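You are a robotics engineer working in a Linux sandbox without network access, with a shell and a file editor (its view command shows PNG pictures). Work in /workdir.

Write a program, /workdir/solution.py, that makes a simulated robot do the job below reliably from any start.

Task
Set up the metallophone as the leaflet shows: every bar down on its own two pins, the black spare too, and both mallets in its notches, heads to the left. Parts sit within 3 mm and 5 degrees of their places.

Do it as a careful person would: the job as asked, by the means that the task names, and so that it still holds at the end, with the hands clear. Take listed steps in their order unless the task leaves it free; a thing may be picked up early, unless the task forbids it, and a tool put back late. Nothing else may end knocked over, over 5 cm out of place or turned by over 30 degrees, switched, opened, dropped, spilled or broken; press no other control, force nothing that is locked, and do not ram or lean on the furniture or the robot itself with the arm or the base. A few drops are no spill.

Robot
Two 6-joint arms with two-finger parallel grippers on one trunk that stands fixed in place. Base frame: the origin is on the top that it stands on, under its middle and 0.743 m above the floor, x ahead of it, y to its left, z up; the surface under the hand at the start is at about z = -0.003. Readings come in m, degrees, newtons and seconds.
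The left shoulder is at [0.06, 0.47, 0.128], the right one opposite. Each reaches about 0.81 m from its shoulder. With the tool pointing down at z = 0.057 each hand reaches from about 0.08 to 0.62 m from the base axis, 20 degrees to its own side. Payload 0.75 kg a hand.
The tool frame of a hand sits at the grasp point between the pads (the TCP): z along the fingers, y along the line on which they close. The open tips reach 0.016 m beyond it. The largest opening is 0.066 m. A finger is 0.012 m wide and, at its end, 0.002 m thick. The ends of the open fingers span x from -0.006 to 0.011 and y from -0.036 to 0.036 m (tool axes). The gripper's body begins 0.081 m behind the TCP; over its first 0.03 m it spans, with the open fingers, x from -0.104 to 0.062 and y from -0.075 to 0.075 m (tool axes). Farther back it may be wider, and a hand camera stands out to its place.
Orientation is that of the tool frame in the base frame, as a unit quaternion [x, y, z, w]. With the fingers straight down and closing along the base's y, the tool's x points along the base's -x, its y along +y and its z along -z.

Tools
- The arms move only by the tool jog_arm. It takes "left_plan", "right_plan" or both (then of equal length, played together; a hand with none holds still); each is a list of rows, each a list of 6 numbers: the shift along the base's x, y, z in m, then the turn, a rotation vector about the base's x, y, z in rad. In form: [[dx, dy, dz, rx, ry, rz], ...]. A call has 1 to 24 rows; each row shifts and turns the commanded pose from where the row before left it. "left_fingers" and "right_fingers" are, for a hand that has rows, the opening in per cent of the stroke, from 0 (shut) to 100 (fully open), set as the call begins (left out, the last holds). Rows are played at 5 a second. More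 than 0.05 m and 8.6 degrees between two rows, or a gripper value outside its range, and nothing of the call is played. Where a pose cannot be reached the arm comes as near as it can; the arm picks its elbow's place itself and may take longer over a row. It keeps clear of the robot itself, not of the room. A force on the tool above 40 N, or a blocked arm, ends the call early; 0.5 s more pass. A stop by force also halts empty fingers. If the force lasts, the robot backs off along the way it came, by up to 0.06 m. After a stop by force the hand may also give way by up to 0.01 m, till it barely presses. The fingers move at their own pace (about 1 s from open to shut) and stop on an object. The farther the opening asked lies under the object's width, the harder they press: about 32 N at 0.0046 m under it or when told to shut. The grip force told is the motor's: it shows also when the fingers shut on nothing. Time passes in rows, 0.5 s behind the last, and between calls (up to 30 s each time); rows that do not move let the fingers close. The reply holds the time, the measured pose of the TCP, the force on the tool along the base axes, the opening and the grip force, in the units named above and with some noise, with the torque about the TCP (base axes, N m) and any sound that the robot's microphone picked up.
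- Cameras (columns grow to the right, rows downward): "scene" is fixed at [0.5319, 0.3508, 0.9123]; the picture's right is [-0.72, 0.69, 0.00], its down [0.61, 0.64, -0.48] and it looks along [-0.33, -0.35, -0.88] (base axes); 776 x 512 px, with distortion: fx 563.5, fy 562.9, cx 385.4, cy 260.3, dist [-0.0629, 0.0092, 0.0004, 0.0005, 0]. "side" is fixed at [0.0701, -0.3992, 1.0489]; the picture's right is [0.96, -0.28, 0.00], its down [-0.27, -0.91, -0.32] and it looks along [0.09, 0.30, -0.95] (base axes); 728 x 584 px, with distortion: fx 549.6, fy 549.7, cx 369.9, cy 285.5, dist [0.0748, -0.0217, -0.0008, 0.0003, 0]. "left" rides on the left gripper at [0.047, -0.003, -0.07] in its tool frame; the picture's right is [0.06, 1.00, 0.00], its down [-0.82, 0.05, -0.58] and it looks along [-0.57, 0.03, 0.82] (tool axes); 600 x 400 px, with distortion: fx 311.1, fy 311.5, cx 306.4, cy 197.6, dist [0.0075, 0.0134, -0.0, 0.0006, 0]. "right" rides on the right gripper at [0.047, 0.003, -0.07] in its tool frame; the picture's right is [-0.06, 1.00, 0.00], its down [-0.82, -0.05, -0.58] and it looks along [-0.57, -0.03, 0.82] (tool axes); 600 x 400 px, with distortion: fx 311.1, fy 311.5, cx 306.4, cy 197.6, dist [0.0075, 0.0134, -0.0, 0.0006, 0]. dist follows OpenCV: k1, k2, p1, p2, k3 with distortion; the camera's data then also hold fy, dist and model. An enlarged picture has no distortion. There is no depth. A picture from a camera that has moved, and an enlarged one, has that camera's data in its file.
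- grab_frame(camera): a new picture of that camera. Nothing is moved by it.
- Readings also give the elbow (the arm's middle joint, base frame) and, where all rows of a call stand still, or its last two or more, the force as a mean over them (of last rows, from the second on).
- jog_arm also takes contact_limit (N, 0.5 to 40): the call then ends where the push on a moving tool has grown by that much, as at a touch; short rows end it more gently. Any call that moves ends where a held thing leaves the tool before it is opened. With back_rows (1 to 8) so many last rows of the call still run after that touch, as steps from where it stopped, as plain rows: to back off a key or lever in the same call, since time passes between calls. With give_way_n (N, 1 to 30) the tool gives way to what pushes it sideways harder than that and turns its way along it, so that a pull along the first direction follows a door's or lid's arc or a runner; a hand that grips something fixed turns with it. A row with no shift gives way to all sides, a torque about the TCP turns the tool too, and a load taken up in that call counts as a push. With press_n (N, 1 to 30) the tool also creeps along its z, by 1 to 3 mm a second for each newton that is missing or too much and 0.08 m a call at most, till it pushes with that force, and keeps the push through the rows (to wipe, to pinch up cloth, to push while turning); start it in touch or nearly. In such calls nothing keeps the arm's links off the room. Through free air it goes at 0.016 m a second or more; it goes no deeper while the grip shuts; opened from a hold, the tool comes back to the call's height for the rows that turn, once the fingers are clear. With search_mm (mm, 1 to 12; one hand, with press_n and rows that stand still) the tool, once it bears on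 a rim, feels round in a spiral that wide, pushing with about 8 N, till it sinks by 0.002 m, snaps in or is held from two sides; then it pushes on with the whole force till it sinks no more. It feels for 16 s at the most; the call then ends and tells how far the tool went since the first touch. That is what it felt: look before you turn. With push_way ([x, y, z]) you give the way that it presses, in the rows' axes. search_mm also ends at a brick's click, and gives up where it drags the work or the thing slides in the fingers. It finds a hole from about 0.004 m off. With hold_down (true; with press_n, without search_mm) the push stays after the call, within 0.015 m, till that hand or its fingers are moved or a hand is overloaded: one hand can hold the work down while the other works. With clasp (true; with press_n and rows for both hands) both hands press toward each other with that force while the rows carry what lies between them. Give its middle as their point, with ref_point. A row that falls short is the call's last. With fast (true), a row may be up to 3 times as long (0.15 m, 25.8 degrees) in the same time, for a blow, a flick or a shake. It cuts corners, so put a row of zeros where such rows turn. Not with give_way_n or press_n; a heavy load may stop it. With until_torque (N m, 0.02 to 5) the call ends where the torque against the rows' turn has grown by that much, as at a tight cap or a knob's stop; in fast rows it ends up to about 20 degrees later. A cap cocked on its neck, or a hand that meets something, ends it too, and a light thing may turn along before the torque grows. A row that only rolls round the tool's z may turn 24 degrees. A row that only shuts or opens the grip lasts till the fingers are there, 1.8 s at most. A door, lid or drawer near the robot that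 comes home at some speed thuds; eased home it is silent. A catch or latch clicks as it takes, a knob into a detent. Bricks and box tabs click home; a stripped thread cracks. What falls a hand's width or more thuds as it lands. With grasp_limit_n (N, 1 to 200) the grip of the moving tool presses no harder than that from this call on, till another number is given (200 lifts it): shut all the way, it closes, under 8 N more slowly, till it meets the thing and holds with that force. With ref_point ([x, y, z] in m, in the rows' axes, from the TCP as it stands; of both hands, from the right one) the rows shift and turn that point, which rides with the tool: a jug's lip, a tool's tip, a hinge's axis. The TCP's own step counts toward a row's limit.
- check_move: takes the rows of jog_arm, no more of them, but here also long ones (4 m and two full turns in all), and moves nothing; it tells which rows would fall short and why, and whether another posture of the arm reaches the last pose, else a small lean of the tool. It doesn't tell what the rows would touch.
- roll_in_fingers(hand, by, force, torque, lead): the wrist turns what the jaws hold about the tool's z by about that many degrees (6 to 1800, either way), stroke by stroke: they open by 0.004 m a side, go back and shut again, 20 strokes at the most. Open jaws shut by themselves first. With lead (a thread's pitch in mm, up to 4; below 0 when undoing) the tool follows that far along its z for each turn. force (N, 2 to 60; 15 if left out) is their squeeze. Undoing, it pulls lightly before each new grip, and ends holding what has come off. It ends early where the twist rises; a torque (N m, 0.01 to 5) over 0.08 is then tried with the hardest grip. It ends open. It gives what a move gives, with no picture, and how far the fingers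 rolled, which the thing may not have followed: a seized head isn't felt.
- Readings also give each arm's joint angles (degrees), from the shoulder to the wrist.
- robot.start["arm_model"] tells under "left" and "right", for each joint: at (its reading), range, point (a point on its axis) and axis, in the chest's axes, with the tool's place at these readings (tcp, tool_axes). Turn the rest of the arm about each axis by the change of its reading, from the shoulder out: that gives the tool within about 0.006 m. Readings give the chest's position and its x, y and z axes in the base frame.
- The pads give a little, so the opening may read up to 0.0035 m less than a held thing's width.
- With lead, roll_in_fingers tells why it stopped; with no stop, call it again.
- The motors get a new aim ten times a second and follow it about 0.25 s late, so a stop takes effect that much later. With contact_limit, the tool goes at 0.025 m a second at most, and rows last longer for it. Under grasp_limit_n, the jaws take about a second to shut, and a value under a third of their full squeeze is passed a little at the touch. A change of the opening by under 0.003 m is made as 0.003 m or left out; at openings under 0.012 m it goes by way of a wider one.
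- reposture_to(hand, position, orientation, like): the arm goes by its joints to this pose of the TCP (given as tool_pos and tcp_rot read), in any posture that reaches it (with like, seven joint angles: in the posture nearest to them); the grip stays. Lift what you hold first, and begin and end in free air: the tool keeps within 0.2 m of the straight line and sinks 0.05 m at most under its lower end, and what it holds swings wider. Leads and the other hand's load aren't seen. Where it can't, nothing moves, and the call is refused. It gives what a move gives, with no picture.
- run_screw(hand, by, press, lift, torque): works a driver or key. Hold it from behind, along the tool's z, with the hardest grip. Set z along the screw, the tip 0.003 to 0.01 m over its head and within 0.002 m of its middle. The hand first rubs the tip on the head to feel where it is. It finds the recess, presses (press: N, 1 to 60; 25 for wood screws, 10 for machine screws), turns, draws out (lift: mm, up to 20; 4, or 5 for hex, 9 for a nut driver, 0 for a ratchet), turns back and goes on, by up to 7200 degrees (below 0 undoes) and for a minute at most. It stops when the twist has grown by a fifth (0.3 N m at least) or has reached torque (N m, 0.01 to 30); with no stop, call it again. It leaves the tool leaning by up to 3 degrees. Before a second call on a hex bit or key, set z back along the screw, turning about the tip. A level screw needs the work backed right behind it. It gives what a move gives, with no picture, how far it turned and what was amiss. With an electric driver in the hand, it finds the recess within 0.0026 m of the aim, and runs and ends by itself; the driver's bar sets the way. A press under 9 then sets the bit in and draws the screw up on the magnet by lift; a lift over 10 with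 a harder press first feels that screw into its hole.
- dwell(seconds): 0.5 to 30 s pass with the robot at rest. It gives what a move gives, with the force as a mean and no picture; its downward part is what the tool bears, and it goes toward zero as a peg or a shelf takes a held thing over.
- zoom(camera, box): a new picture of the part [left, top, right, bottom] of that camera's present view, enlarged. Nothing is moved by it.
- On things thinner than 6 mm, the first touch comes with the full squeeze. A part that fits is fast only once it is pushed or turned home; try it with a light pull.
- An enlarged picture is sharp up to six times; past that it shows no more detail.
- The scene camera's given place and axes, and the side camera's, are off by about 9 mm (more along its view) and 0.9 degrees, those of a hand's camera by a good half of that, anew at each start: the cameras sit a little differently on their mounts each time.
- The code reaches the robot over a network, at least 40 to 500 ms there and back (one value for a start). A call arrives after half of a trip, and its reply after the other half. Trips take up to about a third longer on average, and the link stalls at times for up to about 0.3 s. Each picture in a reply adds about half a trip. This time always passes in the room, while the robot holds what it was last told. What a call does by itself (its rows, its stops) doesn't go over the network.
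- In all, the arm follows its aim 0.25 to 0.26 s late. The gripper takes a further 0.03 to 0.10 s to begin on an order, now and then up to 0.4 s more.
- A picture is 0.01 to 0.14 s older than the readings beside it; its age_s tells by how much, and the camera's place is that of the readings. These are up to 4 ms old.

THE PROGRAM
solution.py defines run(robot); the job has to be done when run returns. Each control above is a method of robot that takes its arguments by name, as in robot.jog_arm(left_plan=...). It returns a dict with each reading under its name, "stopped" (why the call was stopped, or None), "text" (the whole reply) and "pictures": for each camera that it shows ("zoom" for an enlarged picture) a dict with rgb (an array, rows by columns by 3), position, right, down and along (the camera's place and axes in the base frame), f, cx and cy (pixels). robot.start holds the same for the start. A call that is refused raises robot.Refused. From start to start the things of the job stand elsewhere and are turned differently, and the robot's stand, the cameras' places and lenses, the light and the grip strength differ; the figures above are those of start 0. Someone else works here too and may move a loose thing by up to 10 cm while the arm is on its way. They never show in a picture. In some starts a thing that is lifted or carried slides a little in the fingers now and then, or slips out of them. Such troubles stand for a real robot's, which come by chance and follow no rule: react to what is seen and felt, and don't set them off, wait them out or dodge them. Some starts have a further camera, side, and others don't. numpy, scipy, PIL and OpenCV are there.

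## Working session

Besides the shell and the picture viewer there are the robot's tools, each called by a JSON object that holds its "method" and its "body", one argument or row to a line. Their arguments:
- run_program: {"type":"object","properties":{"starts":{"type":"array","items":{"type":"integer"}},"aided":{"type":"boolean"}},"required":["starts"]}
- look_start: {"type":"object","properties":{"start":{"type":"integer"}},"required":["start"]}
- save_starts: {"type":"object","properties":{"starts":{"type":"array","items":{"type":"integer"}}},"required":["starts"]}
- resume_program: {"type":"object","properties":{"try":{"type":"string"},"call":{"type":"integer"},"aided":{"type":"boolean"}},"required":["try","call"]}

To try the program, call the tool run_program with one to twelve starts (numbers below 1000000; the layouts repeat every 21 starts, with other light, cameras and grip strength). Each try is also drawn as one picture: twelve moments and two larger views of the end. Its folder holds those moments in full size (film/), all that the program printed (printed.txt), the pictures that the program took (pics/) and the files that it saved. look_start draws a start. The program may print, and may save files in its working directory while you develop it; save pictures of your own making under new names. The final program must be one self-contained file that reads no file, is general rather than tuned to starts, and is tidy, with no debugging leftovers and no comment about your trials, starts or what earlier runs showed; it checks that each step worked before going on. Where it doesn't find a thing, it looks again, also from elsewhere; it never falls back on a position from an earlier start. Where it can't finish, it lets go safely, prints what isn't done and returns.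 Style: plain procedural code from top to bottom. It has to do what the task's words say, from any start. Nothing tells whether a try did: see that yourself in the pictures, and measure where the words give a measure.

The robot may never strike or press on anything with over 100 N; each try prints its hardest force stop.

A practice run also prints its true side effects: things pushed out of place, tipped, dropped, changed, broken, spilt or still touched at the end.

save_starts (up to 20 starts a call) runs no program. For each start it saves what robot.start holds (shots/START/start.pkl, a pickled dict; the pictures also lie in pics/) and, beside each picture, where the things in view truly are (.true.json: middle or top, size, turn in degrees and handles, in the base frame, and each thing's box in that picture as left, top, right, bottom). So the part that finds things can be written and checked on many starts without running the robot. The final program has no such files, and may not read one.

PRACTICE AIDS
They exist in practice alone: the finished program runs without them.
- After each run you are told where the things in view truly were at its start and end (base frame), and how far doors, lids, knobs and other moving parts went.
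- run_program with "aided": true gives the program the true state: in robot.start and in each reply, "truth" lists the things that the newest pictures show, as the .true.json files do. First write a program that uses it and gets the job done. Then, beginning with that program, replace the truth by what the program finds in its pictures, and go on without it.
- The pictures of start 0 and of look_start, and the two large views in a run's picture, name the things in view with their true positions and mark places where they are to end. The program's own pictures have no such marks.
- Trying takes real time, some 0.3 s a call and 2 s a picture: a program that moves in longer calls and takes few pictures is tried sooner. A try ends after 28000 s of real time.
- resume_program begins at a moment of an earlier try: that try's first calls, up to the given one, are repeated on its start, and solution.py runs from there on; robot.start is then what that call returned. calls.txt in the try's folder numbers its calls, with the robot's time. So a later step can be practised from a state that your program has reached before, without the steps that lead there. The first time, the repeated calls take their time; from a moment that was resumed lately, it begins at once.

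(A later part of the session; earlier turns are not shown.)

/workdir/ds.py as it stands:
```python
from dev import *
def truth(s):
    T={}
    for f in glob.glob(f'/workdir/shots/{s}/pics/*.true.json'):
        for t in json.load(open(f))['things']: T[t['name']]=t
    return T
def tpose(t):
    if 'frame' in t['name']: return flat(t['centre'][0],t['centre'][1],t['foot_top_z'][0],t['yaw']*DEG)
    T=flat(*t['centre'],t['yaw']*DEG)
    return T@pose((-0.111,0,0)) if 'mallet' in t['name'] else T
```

```bash
cd /workdir && cat vw.py t18.py t21.py; ls runs; ls runs/014*; cat runs/014*/trace.txt | head -150
```

```text
from dev import *
def load(run):
    d=glob.glob(f'/workdir/runs/{int(run):03d}_*')[0]
    L=pickle.load(open(d+'/log.pkl','rb')); L['dir']=d
    L['pics']={}
    calls=open(d+'/calls.txt').read().splitlines(); L['calls']=calls
    files=sorted(f for f in glob.glob(d+'/pics/*.png') if not os.path.basename(f).startswith('000_'))
    files.sort(key=lambda f:int(os.path.basename(f).split('_')[0]))
    jogs={m[0] for m in L['moves']}; last=max([f['n'] for f in L['fits']]+list(jogs))
    ns=[n for n in range(1,last+1) if n not in jogs]
    L['pics']=dict(zip(ns,files)); L['nfiles']=(len(ns),len(files))
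    return L
def fat(S): return [SimpleNamespace(kind=k,c=c.astype(float),A=A.astype(float),colour=col,trust=t,taper=tp) for k,c,A,col,t,tp in S]
def view_for(L,f):
    v=view_of(loadpic(L['pics'][f['n']])); v.hidden=cv2.imdecode(f['hidden'],0); v.T=f['VT']; return v
def refit(L,k,**kw):
    f=L['fits'][k]; v=view_for(L,f)
    return v,fit_pose(v,kw.get('T0',f['T0']),fat(f['shape']),kw.get('cov',f['cov']),fat(f['others']),kw.get('ground',f['ground']),kw.get('search',True))
def logged(L,k,T=None):
    f=L['fits'][k]; v=view_for(L,f)
    return v,fit_pose(v,f['T'] if T is None else T,fat(f['shape']),np.eye(6)*1e-14,fat(f['others']),f['ground'],False)
if __name__=='__main__':
    L=load(sys.argv[1]); cols=int(sys.argv[2]); sc=float(sys.argv[3]); ims=[]
    for a in sys.argv[4:]:
        if a[0]=='p':
            v=view_of(loadpic(L['pics'][int(a[1:])])); ims.append(draw(v,[],sc,1.3,a)); continue
        R=[logged(L,int(k)) for k in a.split('+')]
        ims.append(draw(R[0][0],[r[1] for r in R],sc,1.3,' '.join('#%s %s %.2f'%(k,L['fits'][int(k)]['what'],L['fits'][int(k)]['support']) for k in a.split('+'))))
    sheet(ims,cols); print(L['nfiles'])
from ds import *
import time
def mk(s):
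    st=pickle.load(open(f'shots/{s}/start.pkl','rb')); rb=SimpleNamespace(start=st)
    job=SimpleNamespace(robot=rb,arms=[make_arm(rb,'left'),make_arm(rb,'right')],parts=leaflet_steps(),frame_shape=frame_shape())
    T=truth(s); z=T['metallophone frame']['foot_top_z'][0]
    job.frame=shifted(tpose(T['metallophone frame']),-UP*z)
    for p in job.parts:
        p.grips=grips_for(p); p.score=1
        if p.is_bar:
            if p.name in T: p.T=shifted(tpose(T[p.name]),-UP*z)
            else: print('missing',p.name); p.score=0
        else: p.T=shifted(tpose(T['ball mallet']),-UP*z)@flat(0,0,0,-np.pi/2)@pose((0.034*(p.name[0]=='s'),0,0))
    for a in job.arms: a.parked=True
    return job
if __name__=='__main__':
  for s in range(int(sys.argv[1]),int(sys.argv[2])):
    job=mk(s); out=[]; t0=time.time()
    for p in job.parts:
        if p.score==0: continue
        txt=''
        for k in range(3):
            try: m=plan_move(job,p)
            except Setback as e: txt+='FAIL'; break
            ln=lambda T: round(np.degrees(np.arccos(min(1,-(T@m.grip)[2,2]))))
            txt+='%s%.0f/%d,%d%s'%(m.arm.name[0].upper(),m.cost,ln(p.T),ln(m.goal),'' if m.seating else '>')
            p.T=m.goal
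            if m.seating: break
        p.rest=p.seat; out.append(txt)
    print(s,'%.0fs'%(time.time()-t0),' '.join(out),flush=True)
from t19 import *
np.set_printoptions(precision=2,formatter={'float':lambda x:'%6.2f'%x})
def track(run,h):
    arm,q0,S=series(run,h)
    T0=tool_at(arm,q0-SAG*leverage(arm,q0))[0]; out=[]
    for n,dp,dR,q,still in S:
        a=solve_joints(arm,pose(T0[:3,3]+dp,dR@T0[:3,:3]),q); out.append((n,q,a,leverage(arm,q)[0],still))
    return arm,out
if __name__=='__main__':
    arm,S=track(sys.argv[1],sys.argv[2]); pq=S[0][1]
    for n,q,a,r,still in S:
        if int(sys.argv[3])<=n<=int(sys.argv[4]): print('%3d r%.2f'%(n,r),still,'dq',(q-pq)/DEG,'lag',(a-q+SAG*leverage(arm,q))/DEG)
        pq=q
003_start3
004_start9
005_start6
006_start18
007_start12
008_start12
009_start12
010_start12
011_start12
012_start12
013_start12
014_start12
015_start12
calls.txt
film
film.png
log.pkl
pics
printed.txt
solution.py
trace.txt
   0    0.0  spot h 14 s-blue:1.02 l-green:0.98 s-green:0.97 l-blue:0.96 l-red:0.94 s-red:0.92 l-yellow:0.92 l-purple:0.91 l-teal:0.89 s-teal:0.85 s-orange:0.83 s-black:0.81 s-yellow:0.67 l-orange:0.67
   0    0.0  spot h 14 l-yellow:0.98 s-green:0.98 s-blue:0.94 l-green:0.93 l-purple:0.93 s-black:0.92 l-red:0.91 l-teal:0.91 l-orange:0.88 s-red:0.87 s-teal:0.87 s-orange:0.87 l-blue:0.86 s-yellow:0.82
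   0    0.0  advance ======== spare black bar
   0    0.0   locate_frame
   1    4.3    travel l [310.2 469.9 220. ] left [ 0.6 -1.  -0.7] [ 0.3  0.  -0.2] w 65.9
   2    8.6    travel r [ 310.2 -470.1  220. ] left [0.  0.3 2.5] [-0.1 -0.5  0. ] w 65.9
   3    8.6    fit#0 frame sup 0.88 n 247 off 1.1 [-2.6  0.6  0. ] [-0.2 -1.  -1. ]
   3    8.6    fit#1 frame sup 0.38 n 108 off 0.6 [-2.8 -0.5  0.1] [-0.2 -0.2 -0.5]
   3    8.6    fit#2 frame sup 0.34 n 97 off 0.8 [-5.3  0.6  0.6] [-0.2  0.5 -0.4]
   3    8.6    fit#3 frame sup 0.42 n 118 off 1.1 [ 2.7 -1.2 -0.7] [ 0.5  0.6 -0.9]
   3    8.6   calibrate
   4   15.6    travel l [186.6  81.  200. ] left [-2.2 -0.8  2.1] [-0.2  0.1  0.2] w 65.9
   5   15.6    fit#4 fingers sup 0.99 n 104 off 2.6 [-7.3 -1.  11.2] [ 0.5  0.2 -0. ]
   5   15.6    fit#5 frame sup 0.90 n 439 off 1.8 [ 14.9 -19.7   9.5] [-2.5 -2.8 -0.3]
   6   18.8    travel l [227.9  64.3 160. ] left [-0.9  1.9  0.1] [-0.2 -0.2 -0.2] w 65.9
   7   18.8    fit#6 fingers sup 0.96 n 101 off 2.6 [-7.3 -1.  11.1] [0.5 0.2 0. ]
   7   18.8    fit#7 frame sup 0.92 n 456 off 0.7 [-1.4  1.3 -0.7] [-0.1 -0.1  0. ]
   8   21.8    travel l [205.1  24.  130. ] left [ 4.1  2.1 -1.8] [ 0.4  0.1 -0.1] w 65.9
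   9   21.8    fit#8 fingers sup 0.98 n 103 off 2.6 [-7.3 -1.  11.2] [0.5 0.2 0. ]
   9   21.8    fit#9 frame sup 0.90 n 500 off 0.3 [ 0.9 -0.1 -0.7] [-0.1 -0.1 -0. ]
   9   21.8   mount [  7.3   0.9 -11.1] offset [ 0.3  1.1 -1.3 -3.2  2.7  0.7]
   9   21.8   calibrate
  11   28.1    travel l [310.2 469.9 220. ] left [-4.4 -3.   1.8] [ 0.2  0.  -0.4] w 65.9
  12   33.2    travel r [ 170.8 -150.7  200. ] left [-3.6 -2.4 -3.2] [-0.5  0.2 -0.1] w 65.9
  13   33.2    fit#10 fingers sup 0.91 n 110 off 1.9 [ 2.6 -4.4  2.1] [-0.3  0.3 -0. ]
  13   33.2    fit#11 frame sup 0.97 n 462 off 0.9 [-9.7 -3.6  3.5] [-1.   1.7 -1. ]
  14   36.5    travel r [ 216.3 -136.8  160. ] left [2.5 0.3 0.7] [-0.   0.2  0.4] w 65.9
  15   36.5    fit#12 fingers sup 0.98 n 118 off 1.9 [ 2.5 -4.5  2.1] [-0.3  0.4 -0. ]
  15   36.5    fit#13 frame sup 0.95 n 445 off 0.2 [-0.1  0.1 -0.4] [-0.  -0.1  0. ]
  16   39.7    travel r [190.5 -94.  130. ] left [-0.   0.9  1.5] [0.2 0.2 0.4] w 65.9
  17   39.7    fit#14 fingers sup 0.96 n 116 off 1.9 [ 2.5 -4.4  2.1] [-0.3  0.3 -0. ]
  17   39.7    fit#15 frame sup 0.95 n 522 off 0.2 [-0.  -0.6  0.1] [ 0.  0. -0.]
  17   39.7   mount [-2.5  4.5 -2.1] offset [ 0.2  0.1  0.1 -1.7  0.9 -0.6]
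  17   39.7   plan left cost 5.1 way -1 place -12 open 33 lean 30 seat
  17   39.7   inspect
  18   45.0    travel r [ 310.2 -470.1  220. ] left [-4.   0.5 -3.9] [ 0.1  0.1 -0.3] w 65.9
  20   52.5    travel l [278.4 281.4 103.1] left [-0.9  1.4  3.9] [0.7 0.5 0.3] w 65.9
  21   52.5    misfit 505.62 [-11.1 -11.1]
  21   52.5    spot h 14 s-black:0.78 s-orange:0.74 l-yellow:0.72 s-teal:0.58 l-purple:0.56 l-red:0.52 l-orange:0.40 l-teal:0.36
  21   52.5    fit#16 black sup 0.70 n 62 off 0.4 [-0.   0.6 -0.7] [ 0.2  0.  -0.5]
  21   52.5    fit#17 orange sup 0.90 n 80 off 0.9 [-0.9  0.4 -3. ] [ 2.2 -0.9 -0.5]
  21   52.5    fit#18 yellow sup 0.85 n 85 off 0.6 [ 0.1 -0.3  1.5] [-1.2 -0.1 -0.8]
  21   52.5    misfit 525.95 [-11.9 -11.7]
  21   52.5   at [263.4 327.   13.3] yaw 18.5 tilt 0.2 
  21   52.5   plan left cost 4.5 way -1 place -12 open 40 lean 30 seat
  21   52.5   take
  22   56.5    go l [268.3 312.2  43.4] left [-0.4 -3.   0.8] [-0.5 -0.2 -0.4] w 40.0
  23   56.5    fit#19 black sup 0.72 n 103 off 1.5 [-0.5 -2.2  2.3] [-0.4  0.  -0.1]
  24   59.5    go l [268.5 310.   26.8] left [ 1.3 -0.1  1.1] [-0.3 -0.  -0.1] w 40.0
  26   63.2    go l [269.5 310.9  49.2] left [-1.2  1.  -3.8] [0.3 0.5 0.2] w 18.9
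  27   65.1    go l [268.3 311.9 103.1] left [ 0.4  0.1 -1.1] [0.2 0.  0.1] w 18.9
  27   65.1   carry_over
  30   77.0    travel l [ 328.  -116.8  103.1] left [-0.4  2.8 -0.9] [1.1 0.4 0.2] w 18.9
  31   77.0    fit#20 black sup 0.86 n 121 off 4.5 [-0.1 -2.3 -5.1] [-3.1 -0.7 -0.1]
  31   77.0    grip [ 0.1 -7.   1.2] w 18.9
  31   77.0    fit#21 frame sup 0.79 n 188 off 1.6 [-4.   2.7 -1.8] [ 0.3  0.1 -0.1]
  31   77.0   seat_load
  32   80.5    go l [ 328.  -118.2   61.1] left [ 1.1 -0.5 -0.7] [ 0.2 -0.1  0.1] w 18.9
  33   80.5    fit#22 black sup 0.95 n 133 off 0.3 [-0.  -0.2 -0.2] [-0.2  0.3  0. ]
  33   80.5    grip [ 0.1 -6.8  1.4] w 18.9
  33   80.5    fit#23 frame sup 0.63 n 99 off 0.9 [0.7 0.2 0.2] [ 0.   0.2 -0.3]
  33   80.5    misfit 1.73 [18.7 18.5]
  34   83.4    go l [ 328.  -118.3   61.2] left [1.3 0.9 0.6] [-0.1 -0.5  0.2] w 18.9
  35   83.4    fit#24 black sup 0.93 n 130 off 0.3 [ 0.   0.  -0.1] [-0.1  0.1 -0. ]
  35   83.4    grip [ 0.1 -6.8  1.4] w 18.9
  35   83.4    fit#25 frame sup 0.65 n 108 off 0.4 [0.  0.1 0.3] [ 0.   0.  -0.1]
  35   83.4    misfit 1.61 [19.8 20. ]
  36   86.3    go l [ 328.1 -118.3   61.3] left [-0.8  1.9 -0.8] [ 0.2 -0.1 -0.1] w 18.9
  37   86.3    fit#26 black sup 0.95 n 134 off 0.1 [-0.  0.  0.] [ 0. -0.  0.]
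  37   86.3    grip [ 0.1 -6.8  1.4] w 18.9
  37   86.3    fit#27 frame sup 0.64 n 105 off 0.2 [-0.1 -0.1 -0.2] [-0. -0. -0.]
  37   86.3    misfit 1.60 [19.1 18.9]
  38   89.3    go l [ 328.1 -118.3   61.3] left [-0.3 -0.4  2.9] [-0.4 -0.   0. ] w 18.9
  39   89.3    fit#28 black sup 0.90 n 126 off 0.2 [ 0.  -0.1  0. ] [ 0.   0.1 -0. ]
  39   89.3    grip [ 0.1 -6.7  1.4] w 18.9
  39   89.3    fit#29 frame sup 0.69 n 117 off 0.3 [ 0.2  0.1 -0.1] [ 0.  -0.  -0.1]
  39   89.3    misfit 0.77 [22.3 22.7]
  40   92.8    go l [ 328.1 -118.4   49.8] left [ 1.2 -2.   6.8] [-0.6 -0.4 -0.2] w 18.9
  41   92.8    fit#30 black sup 0.97 n 135 off 0.2 [-0.   0.1  0. ] [-0.   0.2  0. ]
  41   92.8    grip [ 0.1 -6.8  1.4] w 18.9
  41   92.8    fit#31 frame sup 0.71 n 106 off 1.3 [ 0.8  0.2 -1.2] [ 0.4 -0.4 -0. ]
  41   92.8    misfit 2.34 [14.7 14.9]
  42   95.8    go l [ 329.5 -120.1   62.3] left [ 0.3  2.4 -5.1] [ 0.8 -0.3  0.1] w 18.9
  43   95.8    fit#32 black sup 0.95 n 132 off 0.1 [0.  0.  0.1] [ 0.1  0.2 -0. ]
  43   95.8    grip [ 0.1 -6.8  1.4] w 18.9
  43   95.8    fit#33 frame sup 0.66 n 95 off 0.4 [ 0.6 -0.3 -0.6] [ 0.1 -0.3  0.2]
  44   98.8    go l [ 328.2 -118.3   61.2] left [-0.6 -1.2  2.5] [-0.6 -0.2  0.2] w 18.9
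  45   98.8    fit#34 black sup 0.93 n 130 off 0.2 [-0.  -0.1 -0.1] [-0.1 -0.2  0. ]
  45   98.8    grip [ 0.1 -6.8  1.4] w 18.9
  45   98.8    fit#35 frame sup 0.69 n 119 off 0.7 [-0.3  0.   1.1] [-0.2  0.3  0. ]
  45   98.8    misfit 1.67 [21.9 22.7]
  46  101.7    go l [ 328.1 -118.3   61.3] left [-2.6  2.1 -0.5] [0.2 0.3 0.2] w 18.9
  47  101.7    fit#36 black sup 0.92 n 129 off 0.2 [0.  0.1 0. ] [ 0.   0.1 -0. ]
  47  101.7    grip [ 0.1 -6.8  1.4] w 18.9
  47  101.7    fit#37 frame sup 0.66 n 110 off 0.7 [-0.7 -0.1  0. ] [-0.1  0.1 -0. ]
  47  101.7    misfit 3.03 [19.6 19.4]
  48  104.8    go l [ 328.2 -118.3   61.2] left [ 1.5 -0.   2.1] [-0.2 -0.3  0.1] w 18.9
  49  104.8    fit#38 black sup 0.92 n 129 off 0.2 [-0.  0. -0.] [ 0.   0.2 -0. ]
  49  104.8    grip [ 0.1 -6.8  1.4] w 18.9
  49  104.8    fit#39 frame sup 0.67 n 114 off 0.3 [ 0.   0.  -0.1] [-0.  0. -0.]
  49  104.8    misfit 1.56 [21.8 22. ]
  50  107.7    go l [ 328.2 -118.2   61.3] left [ 2.3 -0.4  2.4] [-0.3 -0.8  0.2] w 18.9
  51  107.7    fit#40 black sup 0.93 n 131 off 0.1 [0.  0.1 0. ] [0. 0. 0.]
  51  107.7    grip [ 0.1 -6.9  1.4] w 18.9
  51  107.7    fit#41 frame sup 0.71 n 123 off 0.3 [ 0.  -0.   0.3] [-0.  0. -0.]
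  51  107.7    misfit 2.33 [21.7 22.3]
  52  110.7    go l [ 328.2 -118.2   61.3] left [0.5 0.2 1.8] [-0.3 -0.2  0.2] w 18.9
  53  110.7    fit#42 black sup 0.91 n 128 off 0.2 [-0.  -0.1 -0.1] [-0.1 -0.   0. ]
  53  110.7    grip [ 0.1 -6.8  1.5] w 18.9
  53  110.7    fit#43 frame sup 0.66 n 113 off 0.2 [-0.3 -0.1  0.1] [-0. -0. -0.]
  53  110.7    misfit 0.51 [21.4 21.6]
  54  114.2    go l [ 328.2 -118.3   49.8] left [-0.5  0.2  3.6] [-0.2 -0.2 -0. ] w 18.9
  55  114.2    fit#44 black sup 0.92 n 128 off 0.6 [0.  0.2 0.2] [ 0.1 -0.6 -0. ]
  55  114.2    grip [ 0.1 -7.   1.3] w 18.9
  55  114.2    fit#45 frame sup 0.67 n 83 off 0.5 [ 0.4 -0.2  0.1] [-0.1  0.1 -0.1]
  55  114.2    misfit 0.67 [12.  12.5]
  56  117.1    go l [ 328.1 -118.2   49.6] left [-0.3  0.3 -0.7] [-0.2 -0.1  0.1] w 18.9
  57  117.1    fit#46 black sup 0.97 n 133 off 0.4 [-0. -0. -0.] [-0.1 -0.4  0.1]
  57  117.1    grip [ 0.1 -6.9  1.3] w 18.9
  57  117.1    fit#47 frame sup 0.56 n 65 off 0.6 [-0.7  0.4  0. ] [ 0.2  0.  -0. ]
  57  117.1    fit#48 frame sup 0.64 n 75 off 1.0 [-3.1  2.4  1.3] [ 0.3  0.6 -1. ]
  57  117.1    misfit 2.03 [6.5 7.2]
  58  120.0    go l [ 327.2 -119.5   40.5] left [0.1 0.3 2.2] [-0.1 -0.1  0.2] w 18.9
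  58  120.0    let_go
  60  123.7     go l [ 326.2 -118.6   60.9] left [-2.   2.3 -6.8] [0.6 0.6 0.1] w 25.0
  61  125.6     go l [ 324.2 -116.3  102.8] left [-0.3  0.7 -0.7] [0.1 0.1 0.2] w 25.0
  61  125.6   inspect
  62  127.9    travel l [ 324.9 -105.6  103. ] left [ 0.1 -0.4 -0.8] [ 0.4  0.2 -0. ] w 65.6
  63  127.9    fit#49 frame sup 0.69 n 203 off 1.9 [ 4.  -2.2 -1.4] [-0.3 -0.7  1.3]
  63  127.9    misfit 1.85 [1.3 2.1]
  63  127.9    fit#50 black sup 0.96 n 87 off 1.0 [ 0.6  0.5 -1.7] [ 0.6 -0.1  0.2]
  63  127.9    misfit 0.81 [-2.  -1.3]
  63  127.9   at [ 329.9 -132.2   23.4] yaw -170.8 tilt 0.6 SEATED
  63  127.9  advance ======== long red bar
  63  127.9   plan left cost 1.3 way 1 place 18 open 40 lean 0 seat
  63  127.9   inspect
  65  135.0    travel l [171.4 314.7 104. ] left [-0.7 -3.7  8.6] [-1.2 -1.  -0.1] w 65.6
  66  135.0    misfit 220.08 [-31.2 -31.2]
  66  135.0    spot h 14 l-red:0.65 s-orange:0.64 s-teal:0.61 l-yellow:0.46 l-teal:0.44
  66  135.0    fit#51 red sup 0.76 n 97 off 2.4 [ 1.1  2.3 12. ] [ 6.1 -0.3 -0.9]
  66  135.0    fit#52 orange sup 0.85 n 86 off 2.3 [2.4 4.4 1.8] [-3.1  0.4 -1.7]
  66  135.0    fit#53 teal sup 0.96 n 80 off 2.3 [ 1.3 -0.   6.2] [-2.2 -0.2 -2.8]
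  66  135.0    misfit 206.74 [-24.2 -14.1]
  66  135.0   at [183.8 275.9  26. ] yaw 18.9 tilt 6.1 
  66  135.0   plan left cost 1.1 way -1 place -18 open 40 lean 10 seat
  66  135.0   take
  69  146.6    travel l [188.5 262.1 103.8] left [ 1.4  3.2 -1.7] [-0.3  0.1  0.2] w 65.6
  70  149.3    go l [188.5 262.1  54.4] left [ 2.7 -3.4  3.7] [-0.6 -0.2  0. ] w 39.7
  71  149.3    fit#54 red sup 0.85 n 145 off 2.3 [ 0.8 -0.1  0.5] [-4.5  0.4 -0.3]
  72  152.5    go l [188.9 262.9  37.1] left [-1.9 -0.4 -0. ] [ 0.2  0.1 -0.6] w 39.7
```

```bash
cd /workdir && cat dev.py ds.py; sed -n 150,400p runs/014*/trace.txt | cut -c1-150 | grep -v "grip \[" | head -170
```

```text
import glob,json,sys,time,pickle,os
from PIL import Image
for f in sorted(glob.glob('/workdir/src/[a-y]_*.py')): exec(compile(open(f).read(),f,'exec'),globals())
np.set_printoptions(suppress=True,linewidth=170,precision=3)
def loadpic(p):
    p=p[:-4] if p.endswith('.png') else p
    j=json.load(open(p+'.json')); j['rgb']=np.array(Image.open(p+'.png').convert('RGB')); return j
def draw(view,fits,scale=2,gain=1.3,label=None):
    im=cv2.resize(np.clip(view.rgb*float(gain),0,255).astype(np.uint8),None,fx=scale,fy=scale,interpolation=cv2.INTER_CUBIC)
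    cs,_=cv2.findContours(cv2.resize(view.hidden,None,fx=scale,fy=scale,interpolation=cv2.INTER_NEAREST),cv2.RETR_LIST,cv2.CHAIN_APPROX_NONE)
    cv2.drawContours(im,cs,-1,(90,90,255),1)
    for f in fits:
        if not hasattr(f,'edges'): continue
        for u,g,pl in zip(f.edges.pixels,f.good,f.edges.plain):
            c=((0,255,255) if pl else (0,255,0)) if g>0.4 else ((255,160,255) if pl else (255,0,0))
            cv2.circle(im,tuple(np.round(((u+0.5)*scale-0.5)*4).astype(int)),4,c,-1,cv2.LINE_AA,2)
    if label: cv2.putText(im,label,(4,14),0,0.5,(255,255,255),1,cv2.LINE_AA)
    return im
def sheet(ims,cols=2,out='/workdir/m0.png'):
    h=max(i.shape[0] for i in ims);w=max(i.shape[1] for i in ims)
    W=np.zeros((h*((len(ims)+cols-1)//cols),w*cols,3),np.uint8)
    for k,i in enumerate(ims): W[(k//cols)*h:(k//cols)*h+i.shape[0],(k%cols)*w:(k%cols)*w+i.shape[1]]=i
    Image.fromarray(W).save(out)
from dev import *
def truth(s):
    T={}
    for f in glob.glob(f'/workdir/shots/{s}/pics/*.true.json'):
        for t in json.load(open(f))['things']: T[t['name']]=t
    return T
def tpose(t):
    if 'frame' in t['name']: return flat(t['centre'][0],t['centre'][1],t['foot_top_z'][0],t['yaw']*DEG)
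    T=flat(*t['centre'],t['yaw']*DEG)
    return T@pose((-0.111,0,0)) if 'mallet' in t['name'] else T
  72  152.5    go l [188.9 262.9  37.1] left [-1.9 -0.4 -0. ] [ 0.2  0.1 -0.6] w 39.7
  74  156.2    go l [187.4 262.9  58.6] left [-1.5  3.2 -3.5] [0.4 0.3 0.5] w 18.9
  75  158.1    go l [185.9 266.1 103.5] left [-0.1  0.5  1.3] [0.1 0.3 0.2] w 18.9
  75  158.1   carry_over
  77  165.2    travel l [198.4 124.9 103.3] left [ 2.3  1.3 -1.7] [0.2 0.6 0.1] w 18.9
  78  165.2    fit#55 red sup 0.95 n 161 off 5.1 [-0.1  7.6 -4.8] [-1.9 -0.8  0.3]
  78  165.2    fit#56 frame sup 0.93 n 141 off 1.9 [ 4.9 -1.6  4. ] [-0.  -0.3  0.1]
  78  165.2   seat_load
  79  168.1    go l [190.4 123.4  79.7] left [ 0.6 -3.8  2.7] [-0.5 -0.2 -0. ] w 18.9
  80  168.1    fit#57 red sup 0.93 n 156 off 0.6 [-0.1  0.2 -0.4] [ 0.1 -0.5  0. ]
  80  168.1    fit#58 frame sup 0.95 n 173 off 1.1 [ 1.1 -0.1 -1.6] [ 0.   0.4 -0.1]
  80  168.1    misfit 2.64 [22.4 22.8]
  81  171.0    go l [190.2 123.2  80.2] left [-0.2  1.6 -1.7] [ 0.3 -0.2  0.2] w 18.9
  82  171.0    fit#59 red sup 0.91 n 153 off 0.4 [ 0.  -0.1 -0.1] [-0.2 -0.2  0. ]
  82  171.0    fit#60 frame sup 0.96 n 158 off 0.2 [-0.1 -0.1 -0.2] [ 0.   0.1 -0. ]
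  82  171.0    misfit 1.72 [17.8 17.9]
  83  173.9    go l [190.3 123.2  80.2] left [-0.2  1.6 -1.6] [0.3 0.1 0.1] w 18.9
  84  173.9    fit#61 red sup 0.94 n 157 off 0.3 [ 0.  0. -0.] [ 0.  -0.2 -0. ]
  84  173.9    fit#62 frame sup 0.96 n 161 off 0.3 [-0.2 -0.2 -0.3] [-0.  0. -0.]
  84  173.9    misfit 1.74 [18.  17.9]
  85  176.8    go l [190.2 123.1  80.3] left [0.3 1.  0.5] [ 0.2  0.  -0.1] w 18.9
  86  176.8    fit#63 red sup 0.88 n 148 off 0.4 [ 0.  -0.1 -0.1] [-0.3 -0.2 -0. ]
  86  176.8    fit#64 frame sup 0.96 n 155 off 0.2 [ 0.1  0.3 -0.1] [0. 0. 0.]
  86  176.8    misfit 1.02 [20.2 19.6]
  87  180.3    go l [190.2 123.1  68.8] left [ 1.3 -3.   5.4] [-0.5 -0.1  0.1] w 18.9
  88  180.3    fit#65 red sup 0.86 n 144 off 0.5 [0.1 0.  0.1] [-0.4 -0.5 -0.1]
  88  180.3    fit#66 frame sup 0.98 n 169 off 0.1 [ 0.2 -0.1 -0. ] [-0.  0. -0.]
  88  180.3    misfit 3.49 [14.  13.4]
  89  183.2    go l [191.4 120.   81.5] left [-2.5  3.6 -6.3] [1.2 0.4 0. ] w 18.9
  90  183.2    fit#67 red sup 0.83 n 140 off 0.5 [ 0.  -0.1  0. ] [-0.4 -0.9  0. ]
  90  183.2    fit#68 frame sup 0.95 n 154 off 0.2 [-0.  -0.1  0.4] [-0.1 -0.1 -0.1]
  91  186.1    go l [190.1 122.8  79.9] left [-0.3 -0.6  0.7] [-0.3  0.4 -0.1] w 18.9
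  92  186.1    fit#69 red sup 0.86 n 144 off 0.5 [-0.  -0.1 -0.4] [-0.5 -0.2  0. ]
  92  186.1    fit#70 frame sup 0.96 n 158 off 0.1 [-0.1  0.2 -0.2] [-0.  0.  0.]
  92  186.1    misfit 0.93 [20.4 19.1]
  93  189.1    go l [190.1 122.8  80.1] left [ 0.5 -1.5  2.3] [-0.4  0.2 -0.1] w 18.9
  94  189.1    fit#71 red sup 0.85 n 142 off 0.1 [-0.  0. -0.] [-0.  -0.1 -0. ]
  94  189.1    fit#72 frame sup 0.95 n 155 off 0.3 [-0.  0.  0.] [0.  0.  0.1]
  94  189.1    misfit 1.75 [21.9 21.5]
  95  192.0    go l [190.1 122.7  80.1] left [ 0.5 -1.5  1.9] [-0.2 -0.2 -0. ] w 18.9
  96  192.0    fit#73 red sup 0.85 n 142 off 0.1 [0. 0. 0.] [-0.1 -0.   0. ]
  96  192.0    fit#74 frame sup 0.97 n 153 off 0.2 [-0.1  0.   0.1] [ 0.  0. -0.]
  96  192.0    misfit 1.65 [21.5 21.8]
  97  195.0    go l [190.1 122.7  80.1] left [ 1.1 -1.7  1.7] [-0.2 -0.3  0. ] w 18.9
  98  195.0    fit#75 red sup 0.86 n 144 off 0.1 [ 0. -0. -0.] [-0. -0. -0.]
  98  195.0    fit#76 frame sup 0.98 n 154 off 0.3 [ 0.  -0.1 -0.3] [-0.  0. -0.]
  98  195.0    misfit 2.12 [21.5 22.1]
  99  197.9    go l [190.1 122.7  80.1] left [ 0.6 -0.9  1.8] [-0.1 -0.2 -0.1] w 18.9
 100  197.9    fit#77 red sup 0.87 n 145 off 0.1 [0. 0. 0.] [-0. -0.  0.]
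 100  197.9    fit#78 frame sup 0.96 n 152 off 0.2 [0.3 0.  0.2] [ 0. -0. -0.]
 100  197.9    misfit 1.14 [21.6 21.9]
 101  201.4    go l [190.1 122.7  68.5] left [-1.4  0.5  0.9] [-0.1  0.2  0. ] w 18.9
 102  201.4    fit#79 red sup 0.81 n 136 off 0.2 [ 0.  -0.   0.1] [-0.1  0.   0. ]
 102  201.4    fit#80 frame sup 0.88 n 149 off 0.2 [ 0.  -0.3 -0.1] [ 0.  0. -0.]
 102  201.4    misfit 1.34 [9.5 9. ]
 103  204.3    go l [189.  123.2  59.5] left [-0.4  0.5  1.7] [-0.  -0.  -0.3] w 18.9
 103  204.3    let_go
 105  208.1     go l [188.3 124.1  79.9] left [-0.8  1.7 -5. ] [ 0.8  0.3 -0.1] w 25.0
 106  209.5     go l [187.6 125.8 103.6] left [ 1.1 -0.4  0.8] [ 0.2 -0.1  0. ] w 25.0
 106  209.5   inspect
 107  211.7    travel l [184.6 123.7 106.7] left [-1.1 -2.1  2.5] [-0.2 -0.3 -0.1] w 65.9
 108  211.7    fit#81 frame sup 0.86 n 267 off 0.4 [0.1 1.  0.8] [ 0.2 -0.2  0.2]
 108  211.7    misfit 1.83 [1.5 1. ]
 108  211.7    fit#82 red sup 0.89 n 130 off 1.2 [-0.7 -0.9  1.1] [-1.2 -0.1 -0.3]
 108  211.7    misfit 1.30 [2.1 0.1]
 108  211.7   at [210.3 127.5  46.3] yaw -81.3 tilt -1.2 SEATED
 108  211.7  advance ======== long orange bar
 108  211.7   plan right cost 4.8 way -1 place -18 open 33 lean 20 seat
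 108  211.7   inspect
 109  216.8    travel l [310.2 469.9 220. ] left [-2.8  1.3 -3.9] [-0.5  0.8 -0.4] w 65.9
 111  223.5    travel r [ 309.6 -401.8  103.9] left [ 2.7 -1.   6.7] [ 0.5 -0.2 -0.1] w 65.9
 112  223.5    misfit 527.17 [-31.2 -31.2]
 112  223.5    spot h 14 s-blue:0.92 l-orange:0.72 l-blue:0.64 s-yellow:0.48 s-red:0.40
 112  223.5    fit#83 orange sup 0.83 n 97 off 2.8 [ 0.8 -6.9  7.9] [-2.3  0.1  1.1]
 112  223.5    fit#84 blue sup 0.85 n 79 off 1.8 [-0.3  0.  -0.4] [ 1.1  0.  -2.7]
 112  223.5    misfit 512.92 [-21.4 -25.1]
 112  223.5   at [ 306.4 -357.3   21.9] yaw -5.8 tilt -2.3 
 112  223.5   plan right cost 4.5 way -1 place -18 open 40 lean 20 seat
 112  223.5   take
 113  227.6    go r [ 304.5 -376.3   53.4] left [ 0.5  1.4 -0.2] [ 0.1 -0.1  0.2] w 40.0
 114  227.6    fit#85 orange sup 0.78 n 129 off 1.3 [-0.7  1.3 -2.4] [ 1.   0.2 -0. ]
 115  230.8    go r [ 303.9 -375.2   31.6] left [-0.5  0.3  0.1] [-0.1  0.   0.5] w 40.0
 117  234.4    go r [ 303.5 -374.8   53.2] left [-2.8 -0.9 -1.5] [-0.3  0.4 -0.4] w 18.9
 118  236.3    go r [ 300.7 -375.6  104. ] left [-0.7 -0.7 -0.7] [-0.1  0.1  0. ] w 18.9
 118  236.3   carry_over
 120  243.0    travel r [196.7  97.2 103.9] left [-0.5  1.5 -4.7] [-0.7  0.1  0.2] w 18.9
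 121  243.0    fit#86 orange sup 0.88 n 141 off 3.5 [ 0.2  1.7 -3.5] [1.4 3.4 0.1]
 121  243.0    fit#87 frame sup 0.87 n 107 off 0.5 [ 0.9 -0.9  0.8] [ 0.1 -0.3 -0.1]
 121  243.0   seat_load
 122  245.9    go r [195.3  98.1  80.5] left [ 0.1 -0.8  0.6] [ 0.  -0.2  0.1] w 18.9
 123  245.9    fit#88 orange sup 0.88 n 139 off 0.4 [ 0.   0.2 -0.1] [0.  0.5 0. ]
 123  245.9    fit#89 frame sup 0.84 n 122 off 0.2 [ 0.   0.1 -0.2] [-0.   0.1  0. ]
 123  245.9    misfit 0.73 [20.4 20.8]
 124  249.4    go r [195.   98.2  69.1] left [-1.1  1.5  3.6] [ 0.6 -0.1  0. ] w 18.9
 125  249.4    fit#90 orange sup 0.86 n 139 off 0.3 [-0.   0.   0.1] [-0.2  0.2 -0. ]
 125  249.4    fit#91 frame sup 0.88 n 131 off 0.5 [-0.1  0.2 -0.1] [ 0.1 -0.1 -0.1]
 125  249.4    misfit 2.02 [12.6 12.4]
 126  252.4    go r [193.6  99.5  81.5] left [ 0.  -0.3 -4.6] [-0.4  0.1  0.2] w 18.9
 127  252.4    fit#92 orange sup 0.86 n 134 off 0.4 [ 0.2  0.1 -0.4] [-0.  -0.4  0. ]
 127  252.4    fit#93 frame sup 0.89 n 128 off 0.1 [ 0.  -0.2  0.1] [-0.1 -0.   0.1]
 128  255.4    go r [194.8  98.2  80.8] left [ 0.7 -1.7 -7. ] [-0.8  0.4  0.2] w 18.9
 129  255.4    fit#94 orange sup 0.86 n 134 off 0.3 [ 0.   0.1 -0. ] [ 0.3 -0.4  0. ]
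 129  255.4    fit#95 frame sup 0.89 n 142 off 0.2 [ 0.   0.3 -0.1] [ 0.1  0.  -0. ]
 129  255.4    misfit 2.02 [13.  12.3]
 130  258.4    go r [194.7  98.2  80.9] left [ 0.6 -0.7 -2.5] [-0.6  0.1  0.2] w 18.9
 131  258.4    fit#96 orange sup 0.87 n 140 off 0.3 [-0.1 -0.1  0.1] [ 0.   0.1 -0. ]
 131  258.4    fit#97 frame sup 0.85 n 125 off 0.4 [ 0.  -0.4  0.2] [-0.1 -0.   0. ]
 131  258.4    misfit 0.96 [17.3 17.1]
 132  261.6    go r [194.9  98.1  69.3] left [0.3 1.4 3.1] [ 0.6 -0.1  0.2] w 18.9
 133  261.6    fit#98 orange sup 0.88 n 137 off 0.4 [ 0.   0.2 -0.1] [-0.2 -0.3 -0. ]
 133  261.6    fit#99 frame sup 0.87 n 125 off 0.2 [ 0.2 -0.1  0.2] [-0.  -0.1 -0. ]
 133  261.6    misfit 1.68 [11.5 11.7]
 134  264.6    go r [194.6  98.   69.4] left [0.2 0.  3.5] [ 0.3 -0.   0.2] w 18.9
 135  264.6    fit#100 orange sup 0.87 n 141 off 0.4 [-0.1 -0.3  0.2] [-0.   0.3  0. ]
 135  264.6    fit#101 frame sup 0.86 n 127 off 0.2 [ 0.1 -0.1  0.1] [-0.  -0.1 -0.1]
 135  264.6    misfit 0.34 [11.9 12.1]
 136  267.5    go r [194.6  97.9  81.7] left [ 0.  -0.3  3.9] [ 0.4 -0.   0. ] w 18.9
 137  267.5    fit#102 orange sup 0.88 n 137 off 0.5 [ 0.1  0.2 -0.3] [ 0.3 -0.7 -0. ]
 137  267.5    fit#103 frame sup 0.83 n 118 off 0.4 [-0.4  0.3 -0.4] [-0.   0.3  0.1]
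 138  270.5    go r [194.8  97.9  81.1] left [ 2.1 -1.   4.4] [ 0.2 -0.   0. ] w 18.9
 139  270.5    fit#104 orange sup 0.87 n 140 off 0.3 [-0.  -0.1  0.1] [0.  0.3 0. ]
 139  270.5    fit#105 frame sup 0.84 n 107 off 0.1 [-0.1 -0.1  0.1] [0. 0. 0.]
 139  270.5    misfit 2.14 [24.6 24.8]
 140  273.4    go r [194.9  98.   81. ] left [-0.2 -1.   3.4] [0.3 0.  0.2] w 18.9
 141  273.4    fit#106 orange sup 0.87 n 139 off 0.2 [-0.  0. -0.] [-0.   0.1  0. ]
 141  273.4    fit#107 frame sup 0.85 n 122 off 0.3 [ 0.2  0.1 -0.2] [-0. -0.  0.]
 141  273.4    misfit 1.07 [23.7 23.6]
 142  276.3    go r [194.8  98.   81. ] left [-0.2  0.2  1.4] [0.3 0.  0.2] w 18.9
 143  276.3    fit#108 orange sup 0.89 n 142 off 0.2 [-0.  -0.   0.1] [-0.1  0.2  0. ]
 143  276.3    fit#109 frame sup 0.81 n 113 off 0.3 [-0.   0.2 -0.2] [-0. -0. -0.]
 143  276.3    misfit 0.41 [21.4 21.3]
 144  279.9    go r [194.8  98.1  69.4] left [0.5 1.4 2.8] [ 0.3 -0.2  0.3] w 18.9
 145  279.9    fit#110 orange sup 0.88 n 142 off 0.5 [-0.  -0.1  0.3] [-0.2  0.3 -0. ]
 145  279.9    fit#111 frame sup 0.83 n 118 off 0.5 [-0.1 -0.5  0.2] [ 0.1 -0.2 -0.1]
 145  279.9    misfit 1.71 [11.4 11.2]
 146  282.8    go r [195.4  99.3  60.1] left [ 1.  -0.8  0.9] [-0.2 -0.1 -0. ] w 18.9
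 146  282.8    let_go
 148  286.5     go r [196.5  98.4  80.2] left [-0.1  1.   1.7] [ 0.2 -0.2 -0.1] w 25.0
 149  288.0     go r [196.1  97.5 103.9] left [ 0.2 -0.  -4.9] [-0.3  0.1 -0.1] w 25.0
 149  288.0   inspect
 150  290.2    travel r [185.9  95.7 106.5] left [0.3 1.9 1.1] [0.  0.1 0.3] w 65.9
 151  290.2    fit#112 frame sup 0.81 n 216 off 0.3 [0.2 0.5 0.1] [0.  0.1 0.1]
 151  290.2    misfit 1.62 [0.5 0.4]
 151  290.2    fit#113 orange sup 0.78 n 102 off 0.6 [-0.2  0.8 -0.1] [-0.5 -0.   0.1]
 151  290.2    misfit 0.81 [ 0.3 -0.5]
 151  290.2   at [216.3 100.6  45.1] yaw -80.9 tilt -0.5 SEATED
 151  290.2  advance ======== first mallet
 151  290.2   search
 153  297.7    travel r [ 310.2 -470.1  220. ] left [-0.2 -3.2  0.6] [ 0.2  0.5 -0.2] w 65.9
 154  297.7    spot h 18 f-mallet:0.97 f-mallet:0.95
 154  297.7   plan right cost 1.6 way 1 place 82 open 27 lean 12 seat
 154  297.7   inspect
 156  306.3    travel r [362.3   1.4 103.7] left [-1.5  1.3  0.2] [ 0.4  0.7 -0.1] w 65.9
 157  306.3    misfit 234.83 [-9.5 -9.5]
 157  306.3    spot h 18 f-mallet:0.66 f-mallet:0.66
 157  306.3    fit#114 ball sup 0.92 n 71 off 1.7 [-0.6 -3.6 -7.6] [ 0.6 -0.  -0.3]
 157  306.3    misfit 233.15 [-16.8 -15.2]
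 157  306.3   at [351.   88.8  10.4] yaw -170.6 tilt 0.6 
 157  306.3   plan right cost 1.1 way 1 place 82 open 27 lean 12 seat
 157  306.3   take
 158  310.6    go r [361.8  10.2  42.4] left [-0.4  1.5  3.3] [0.8 0.2 0.7] w 26.9
 159  310.6    fit#115 ball sup 0.68 n 81 off 1.1 [0.2 0.4 3.7] [-1.1 -0.   0.1]
 160  313.9    go r [361.9   9.6  23.5] left [ 2.2 -0.8 -0.5] [-0.7  0.1 -0.5] w 26.9
 162  317.6    go r [364.1   8.8  45. ] left [-0.3 -2.5 -6.2] [-0.7  0.2 -0.4] w 3.5
 163  319.7    go r [363.8   6.3 103.6] left [0.8 0.8 1.1] [-0.  -0.2 -0.2] w 3.5
 163  319.7   carry_over
 164  323.4    travel r [133.7 -19.7 104. ] left [0.7 3.5 3.9] [ 0.5 -0.3  0.4] w 3.5
 165  323.4    fit#116 ball sup 0.33 n 23 off 1.4 [-0.1  1.4  2.3] [-2.3  0.  -0.5]
 165  323.4    fit#117 ball sup 0.39 n 36 off 1.8 [0.2 3.4 3.2] [3.8 0.  0.3]
 165  323.4    SETBACK the first mallet is not seen in the fingers
```

View /workdir/start0/pics/000_scene.png

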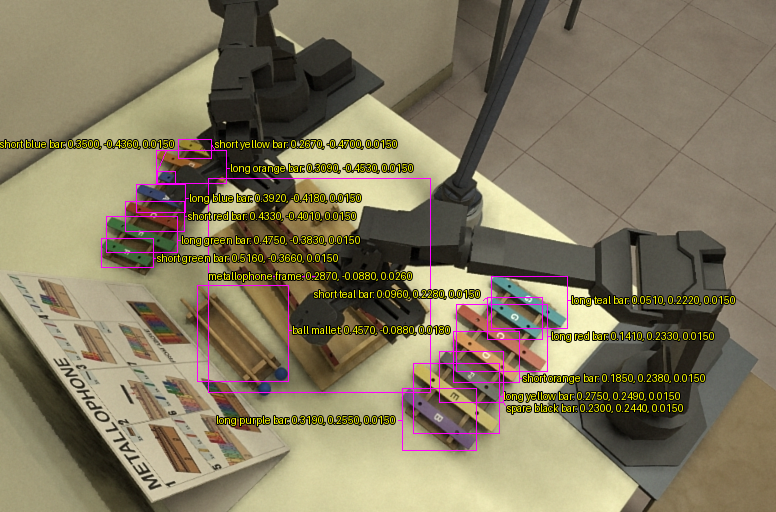

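```bash
cd /workdir && cat exp2.py; cat t19.py; cat runs/015*/printed.txt | head -60
```

```text
import pickle
PLAY0=np.array([0.33,0.33,0.4,0.18,0.18,0.33])*DEG
def play_of(arm,q):
    r=leverage(arm,q)[0]; p=PLAY0.copy(); p[1]+=0.85*r*DEG; return p
def send(arm,aims,counts,settle):
    qs=[arm.aim]
    for a,n in zip(aims,counts):
        t=np.linspace(0,1,n+1)[1:]; t=t*t*(3-2*t); b=qs[-1]; qs+=[b+u*(a-b) for u in t]
    Ts=[tool_at(arm,q)[0] for q in qs]
    jog(arm,[step_between(a,b) for a,b in zip(Ts,Ts[1:])]+[np.zeros(6)]*settle); arm.aim=aims[-1]
def A(arm,T,gain,nt,n,settle=4):
    ch=(solve_joints(arm,T,arm.joints)-arm.joints)*gain; p=play_of(arm,arm.joints); q0=arm.joints
    side=np.where(np.abs(ch)>0.04*DEG,np.sign(ch),arm.side); a1=arm.aim+p*(side-arm.side)
    send(arm,[a1,a1+ch],[nt,n],settle); arm.side=np.clip(side+(ch-(arm.joints-q0))/p,-1,1)
def B(arm,T,gain):
    ch=(solve_joints(arm,T,arm.joints)-arm.joints)*gain; p=play_of(arm,arm.joints)
    dn=solve_joints(arm,shifted(T,-UP*0.008),arm.joints)-solve_joints(arm,T,arm.joints)
    way=np.where(np.abs(dn)>0.05*DEG,np.sign(dn),1.0)
    end=arm.aim+ch+p*(way-arm.side)
    send(arm,[end-dn-way*(2*p+0.15*DEG),end-dn,end],[4,2,5],4); arm.side=way
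def run(robot):
    arms=[make_arm(robot,'left'),make_arm(robot,'right')]; rng=np.random.default_rng(1); LOG=[]
    for a in arms: park(a)
    for k,r,pitch in ((0,0.38,0),(0,0.55,0),(1,0.47,0)):
        arm=arms[k]; park(arms[1-k]); H=upright(arm,62*DEG,r,0.1)
        travel(arm,shifted(H,UP*0.03)); arm.aim=arm.joints+(PLAY*arm.side-SAG)*leverage(arm,arm.joints)
        for trial in range(18):
            mode=('A1','A3','B')[trial%3]; T=shifted(H,np.r_[rng.normal(0,2,2),0]*MM)
            A(arm,shifted(T,UP*0.02),1,1,4,2); A(arm,T,1,1,5); errs=[step_between(T,tool_pose(arm))]
            for it in range(2):
                if mode=='B': B(arm,T,0.9)
                else: A(arm,T,0.9,int(mode[1]),3)
                errs.append(step_between(T,tool_pose(arm)))
            P=shifted(tool_pose(arm),-UP*0.01); A(arm,P,1,3 if mode=='A3' else 1,6); errs.append(step_between(P,tool_pose(arm)))
            R=H[:3,:3]; LOG.append((k,r,mode,np.array(errs)[:,:3]@R))
    pickle.dump(LOG,open('log.pkl','wb'))
from vw import *
from scipy.optimize import least_squares
def series(run,h):
    L=load(run); s=int(L['dir'].split('start')[1]); st=pickle.load(open(f'shots/{s%21}/start.pkl','rb'))
    arm=make_arm(SimpleNamespace(start=st),h); q0=arm.joints.copy(); out=[]; dp=np.zeros(3); dR=np.eye(3)
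    for n,kw,r in L['moves']:
        if h+'_plan' not in kw: continue
        rows=np.array(kw[h+'_plan'])
        for row in rows: dp=dp+row[:3]; dR=turn(row[3:])@dR
        note_readings(arm,r); out.append((n,dp.copy(),dR.copy(),arm.joints.copy(),int((norm(rows[-3:])<1e-9).all())))
    return arm,q0,out
if __name__=='__main__':
  for h in ('left','right'):
    arm,q0,S=series(sys.argv[1],h); T0=tool_at(arm,q0)[0]
    S=[x for x in S if x[4]]
    def lags(p):
        return np.array([solve_joints(arm,pose(T0[:3,3]+p[:3]+dp,dR@turn(p[3:])@T0[:3,:3]),q)-q for n,dp,dR,q,_ in S])
    Q=np.array([x[3] for x in S]); r=np.array([norm((tool_at(arm,q)[0][:3,3]-arm.points[1])[:2]) for q in Q])
    X=np.c_[np.ones(len(Q)),r]
    def res(p):
        D=lags(p); return np.r_[((D-X@np.linalg.lstsq(X,D,rcond=None)[0])/DEG/[0.4,0.7,0.2,0.15,0.15,0.35]).ravel(),D[:,[0,3,5]].mean(0)/DEG*10,p[:3]/0.01]
    p=least_squares(res,np.zeros(6),x_scale=0.01,diff_step=None,max_nfev=6,jac='2-point').x
    D=lags(p); print(h,len(S),'initial mismatch',p[:3]/MM,p[3:]/DEG); c=np.linalg.lstsq(X,D,rcond=None)[0]/DEG; print(c, 'sd',(D/DEG-X@c).std(0))
    for x,d,rr in list(zip(S,lags(np.zeros(6)),r))[:22]: print(x[0],'%.2f'%rr,(x[3]/DEG).round(0),(d/DEG).round(2))
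```

```bash
cd /workdir && python3 vw.py 14 3 1.0 16 19 20 51 54 55 83 85 86
```

```text
(60, 60)
```

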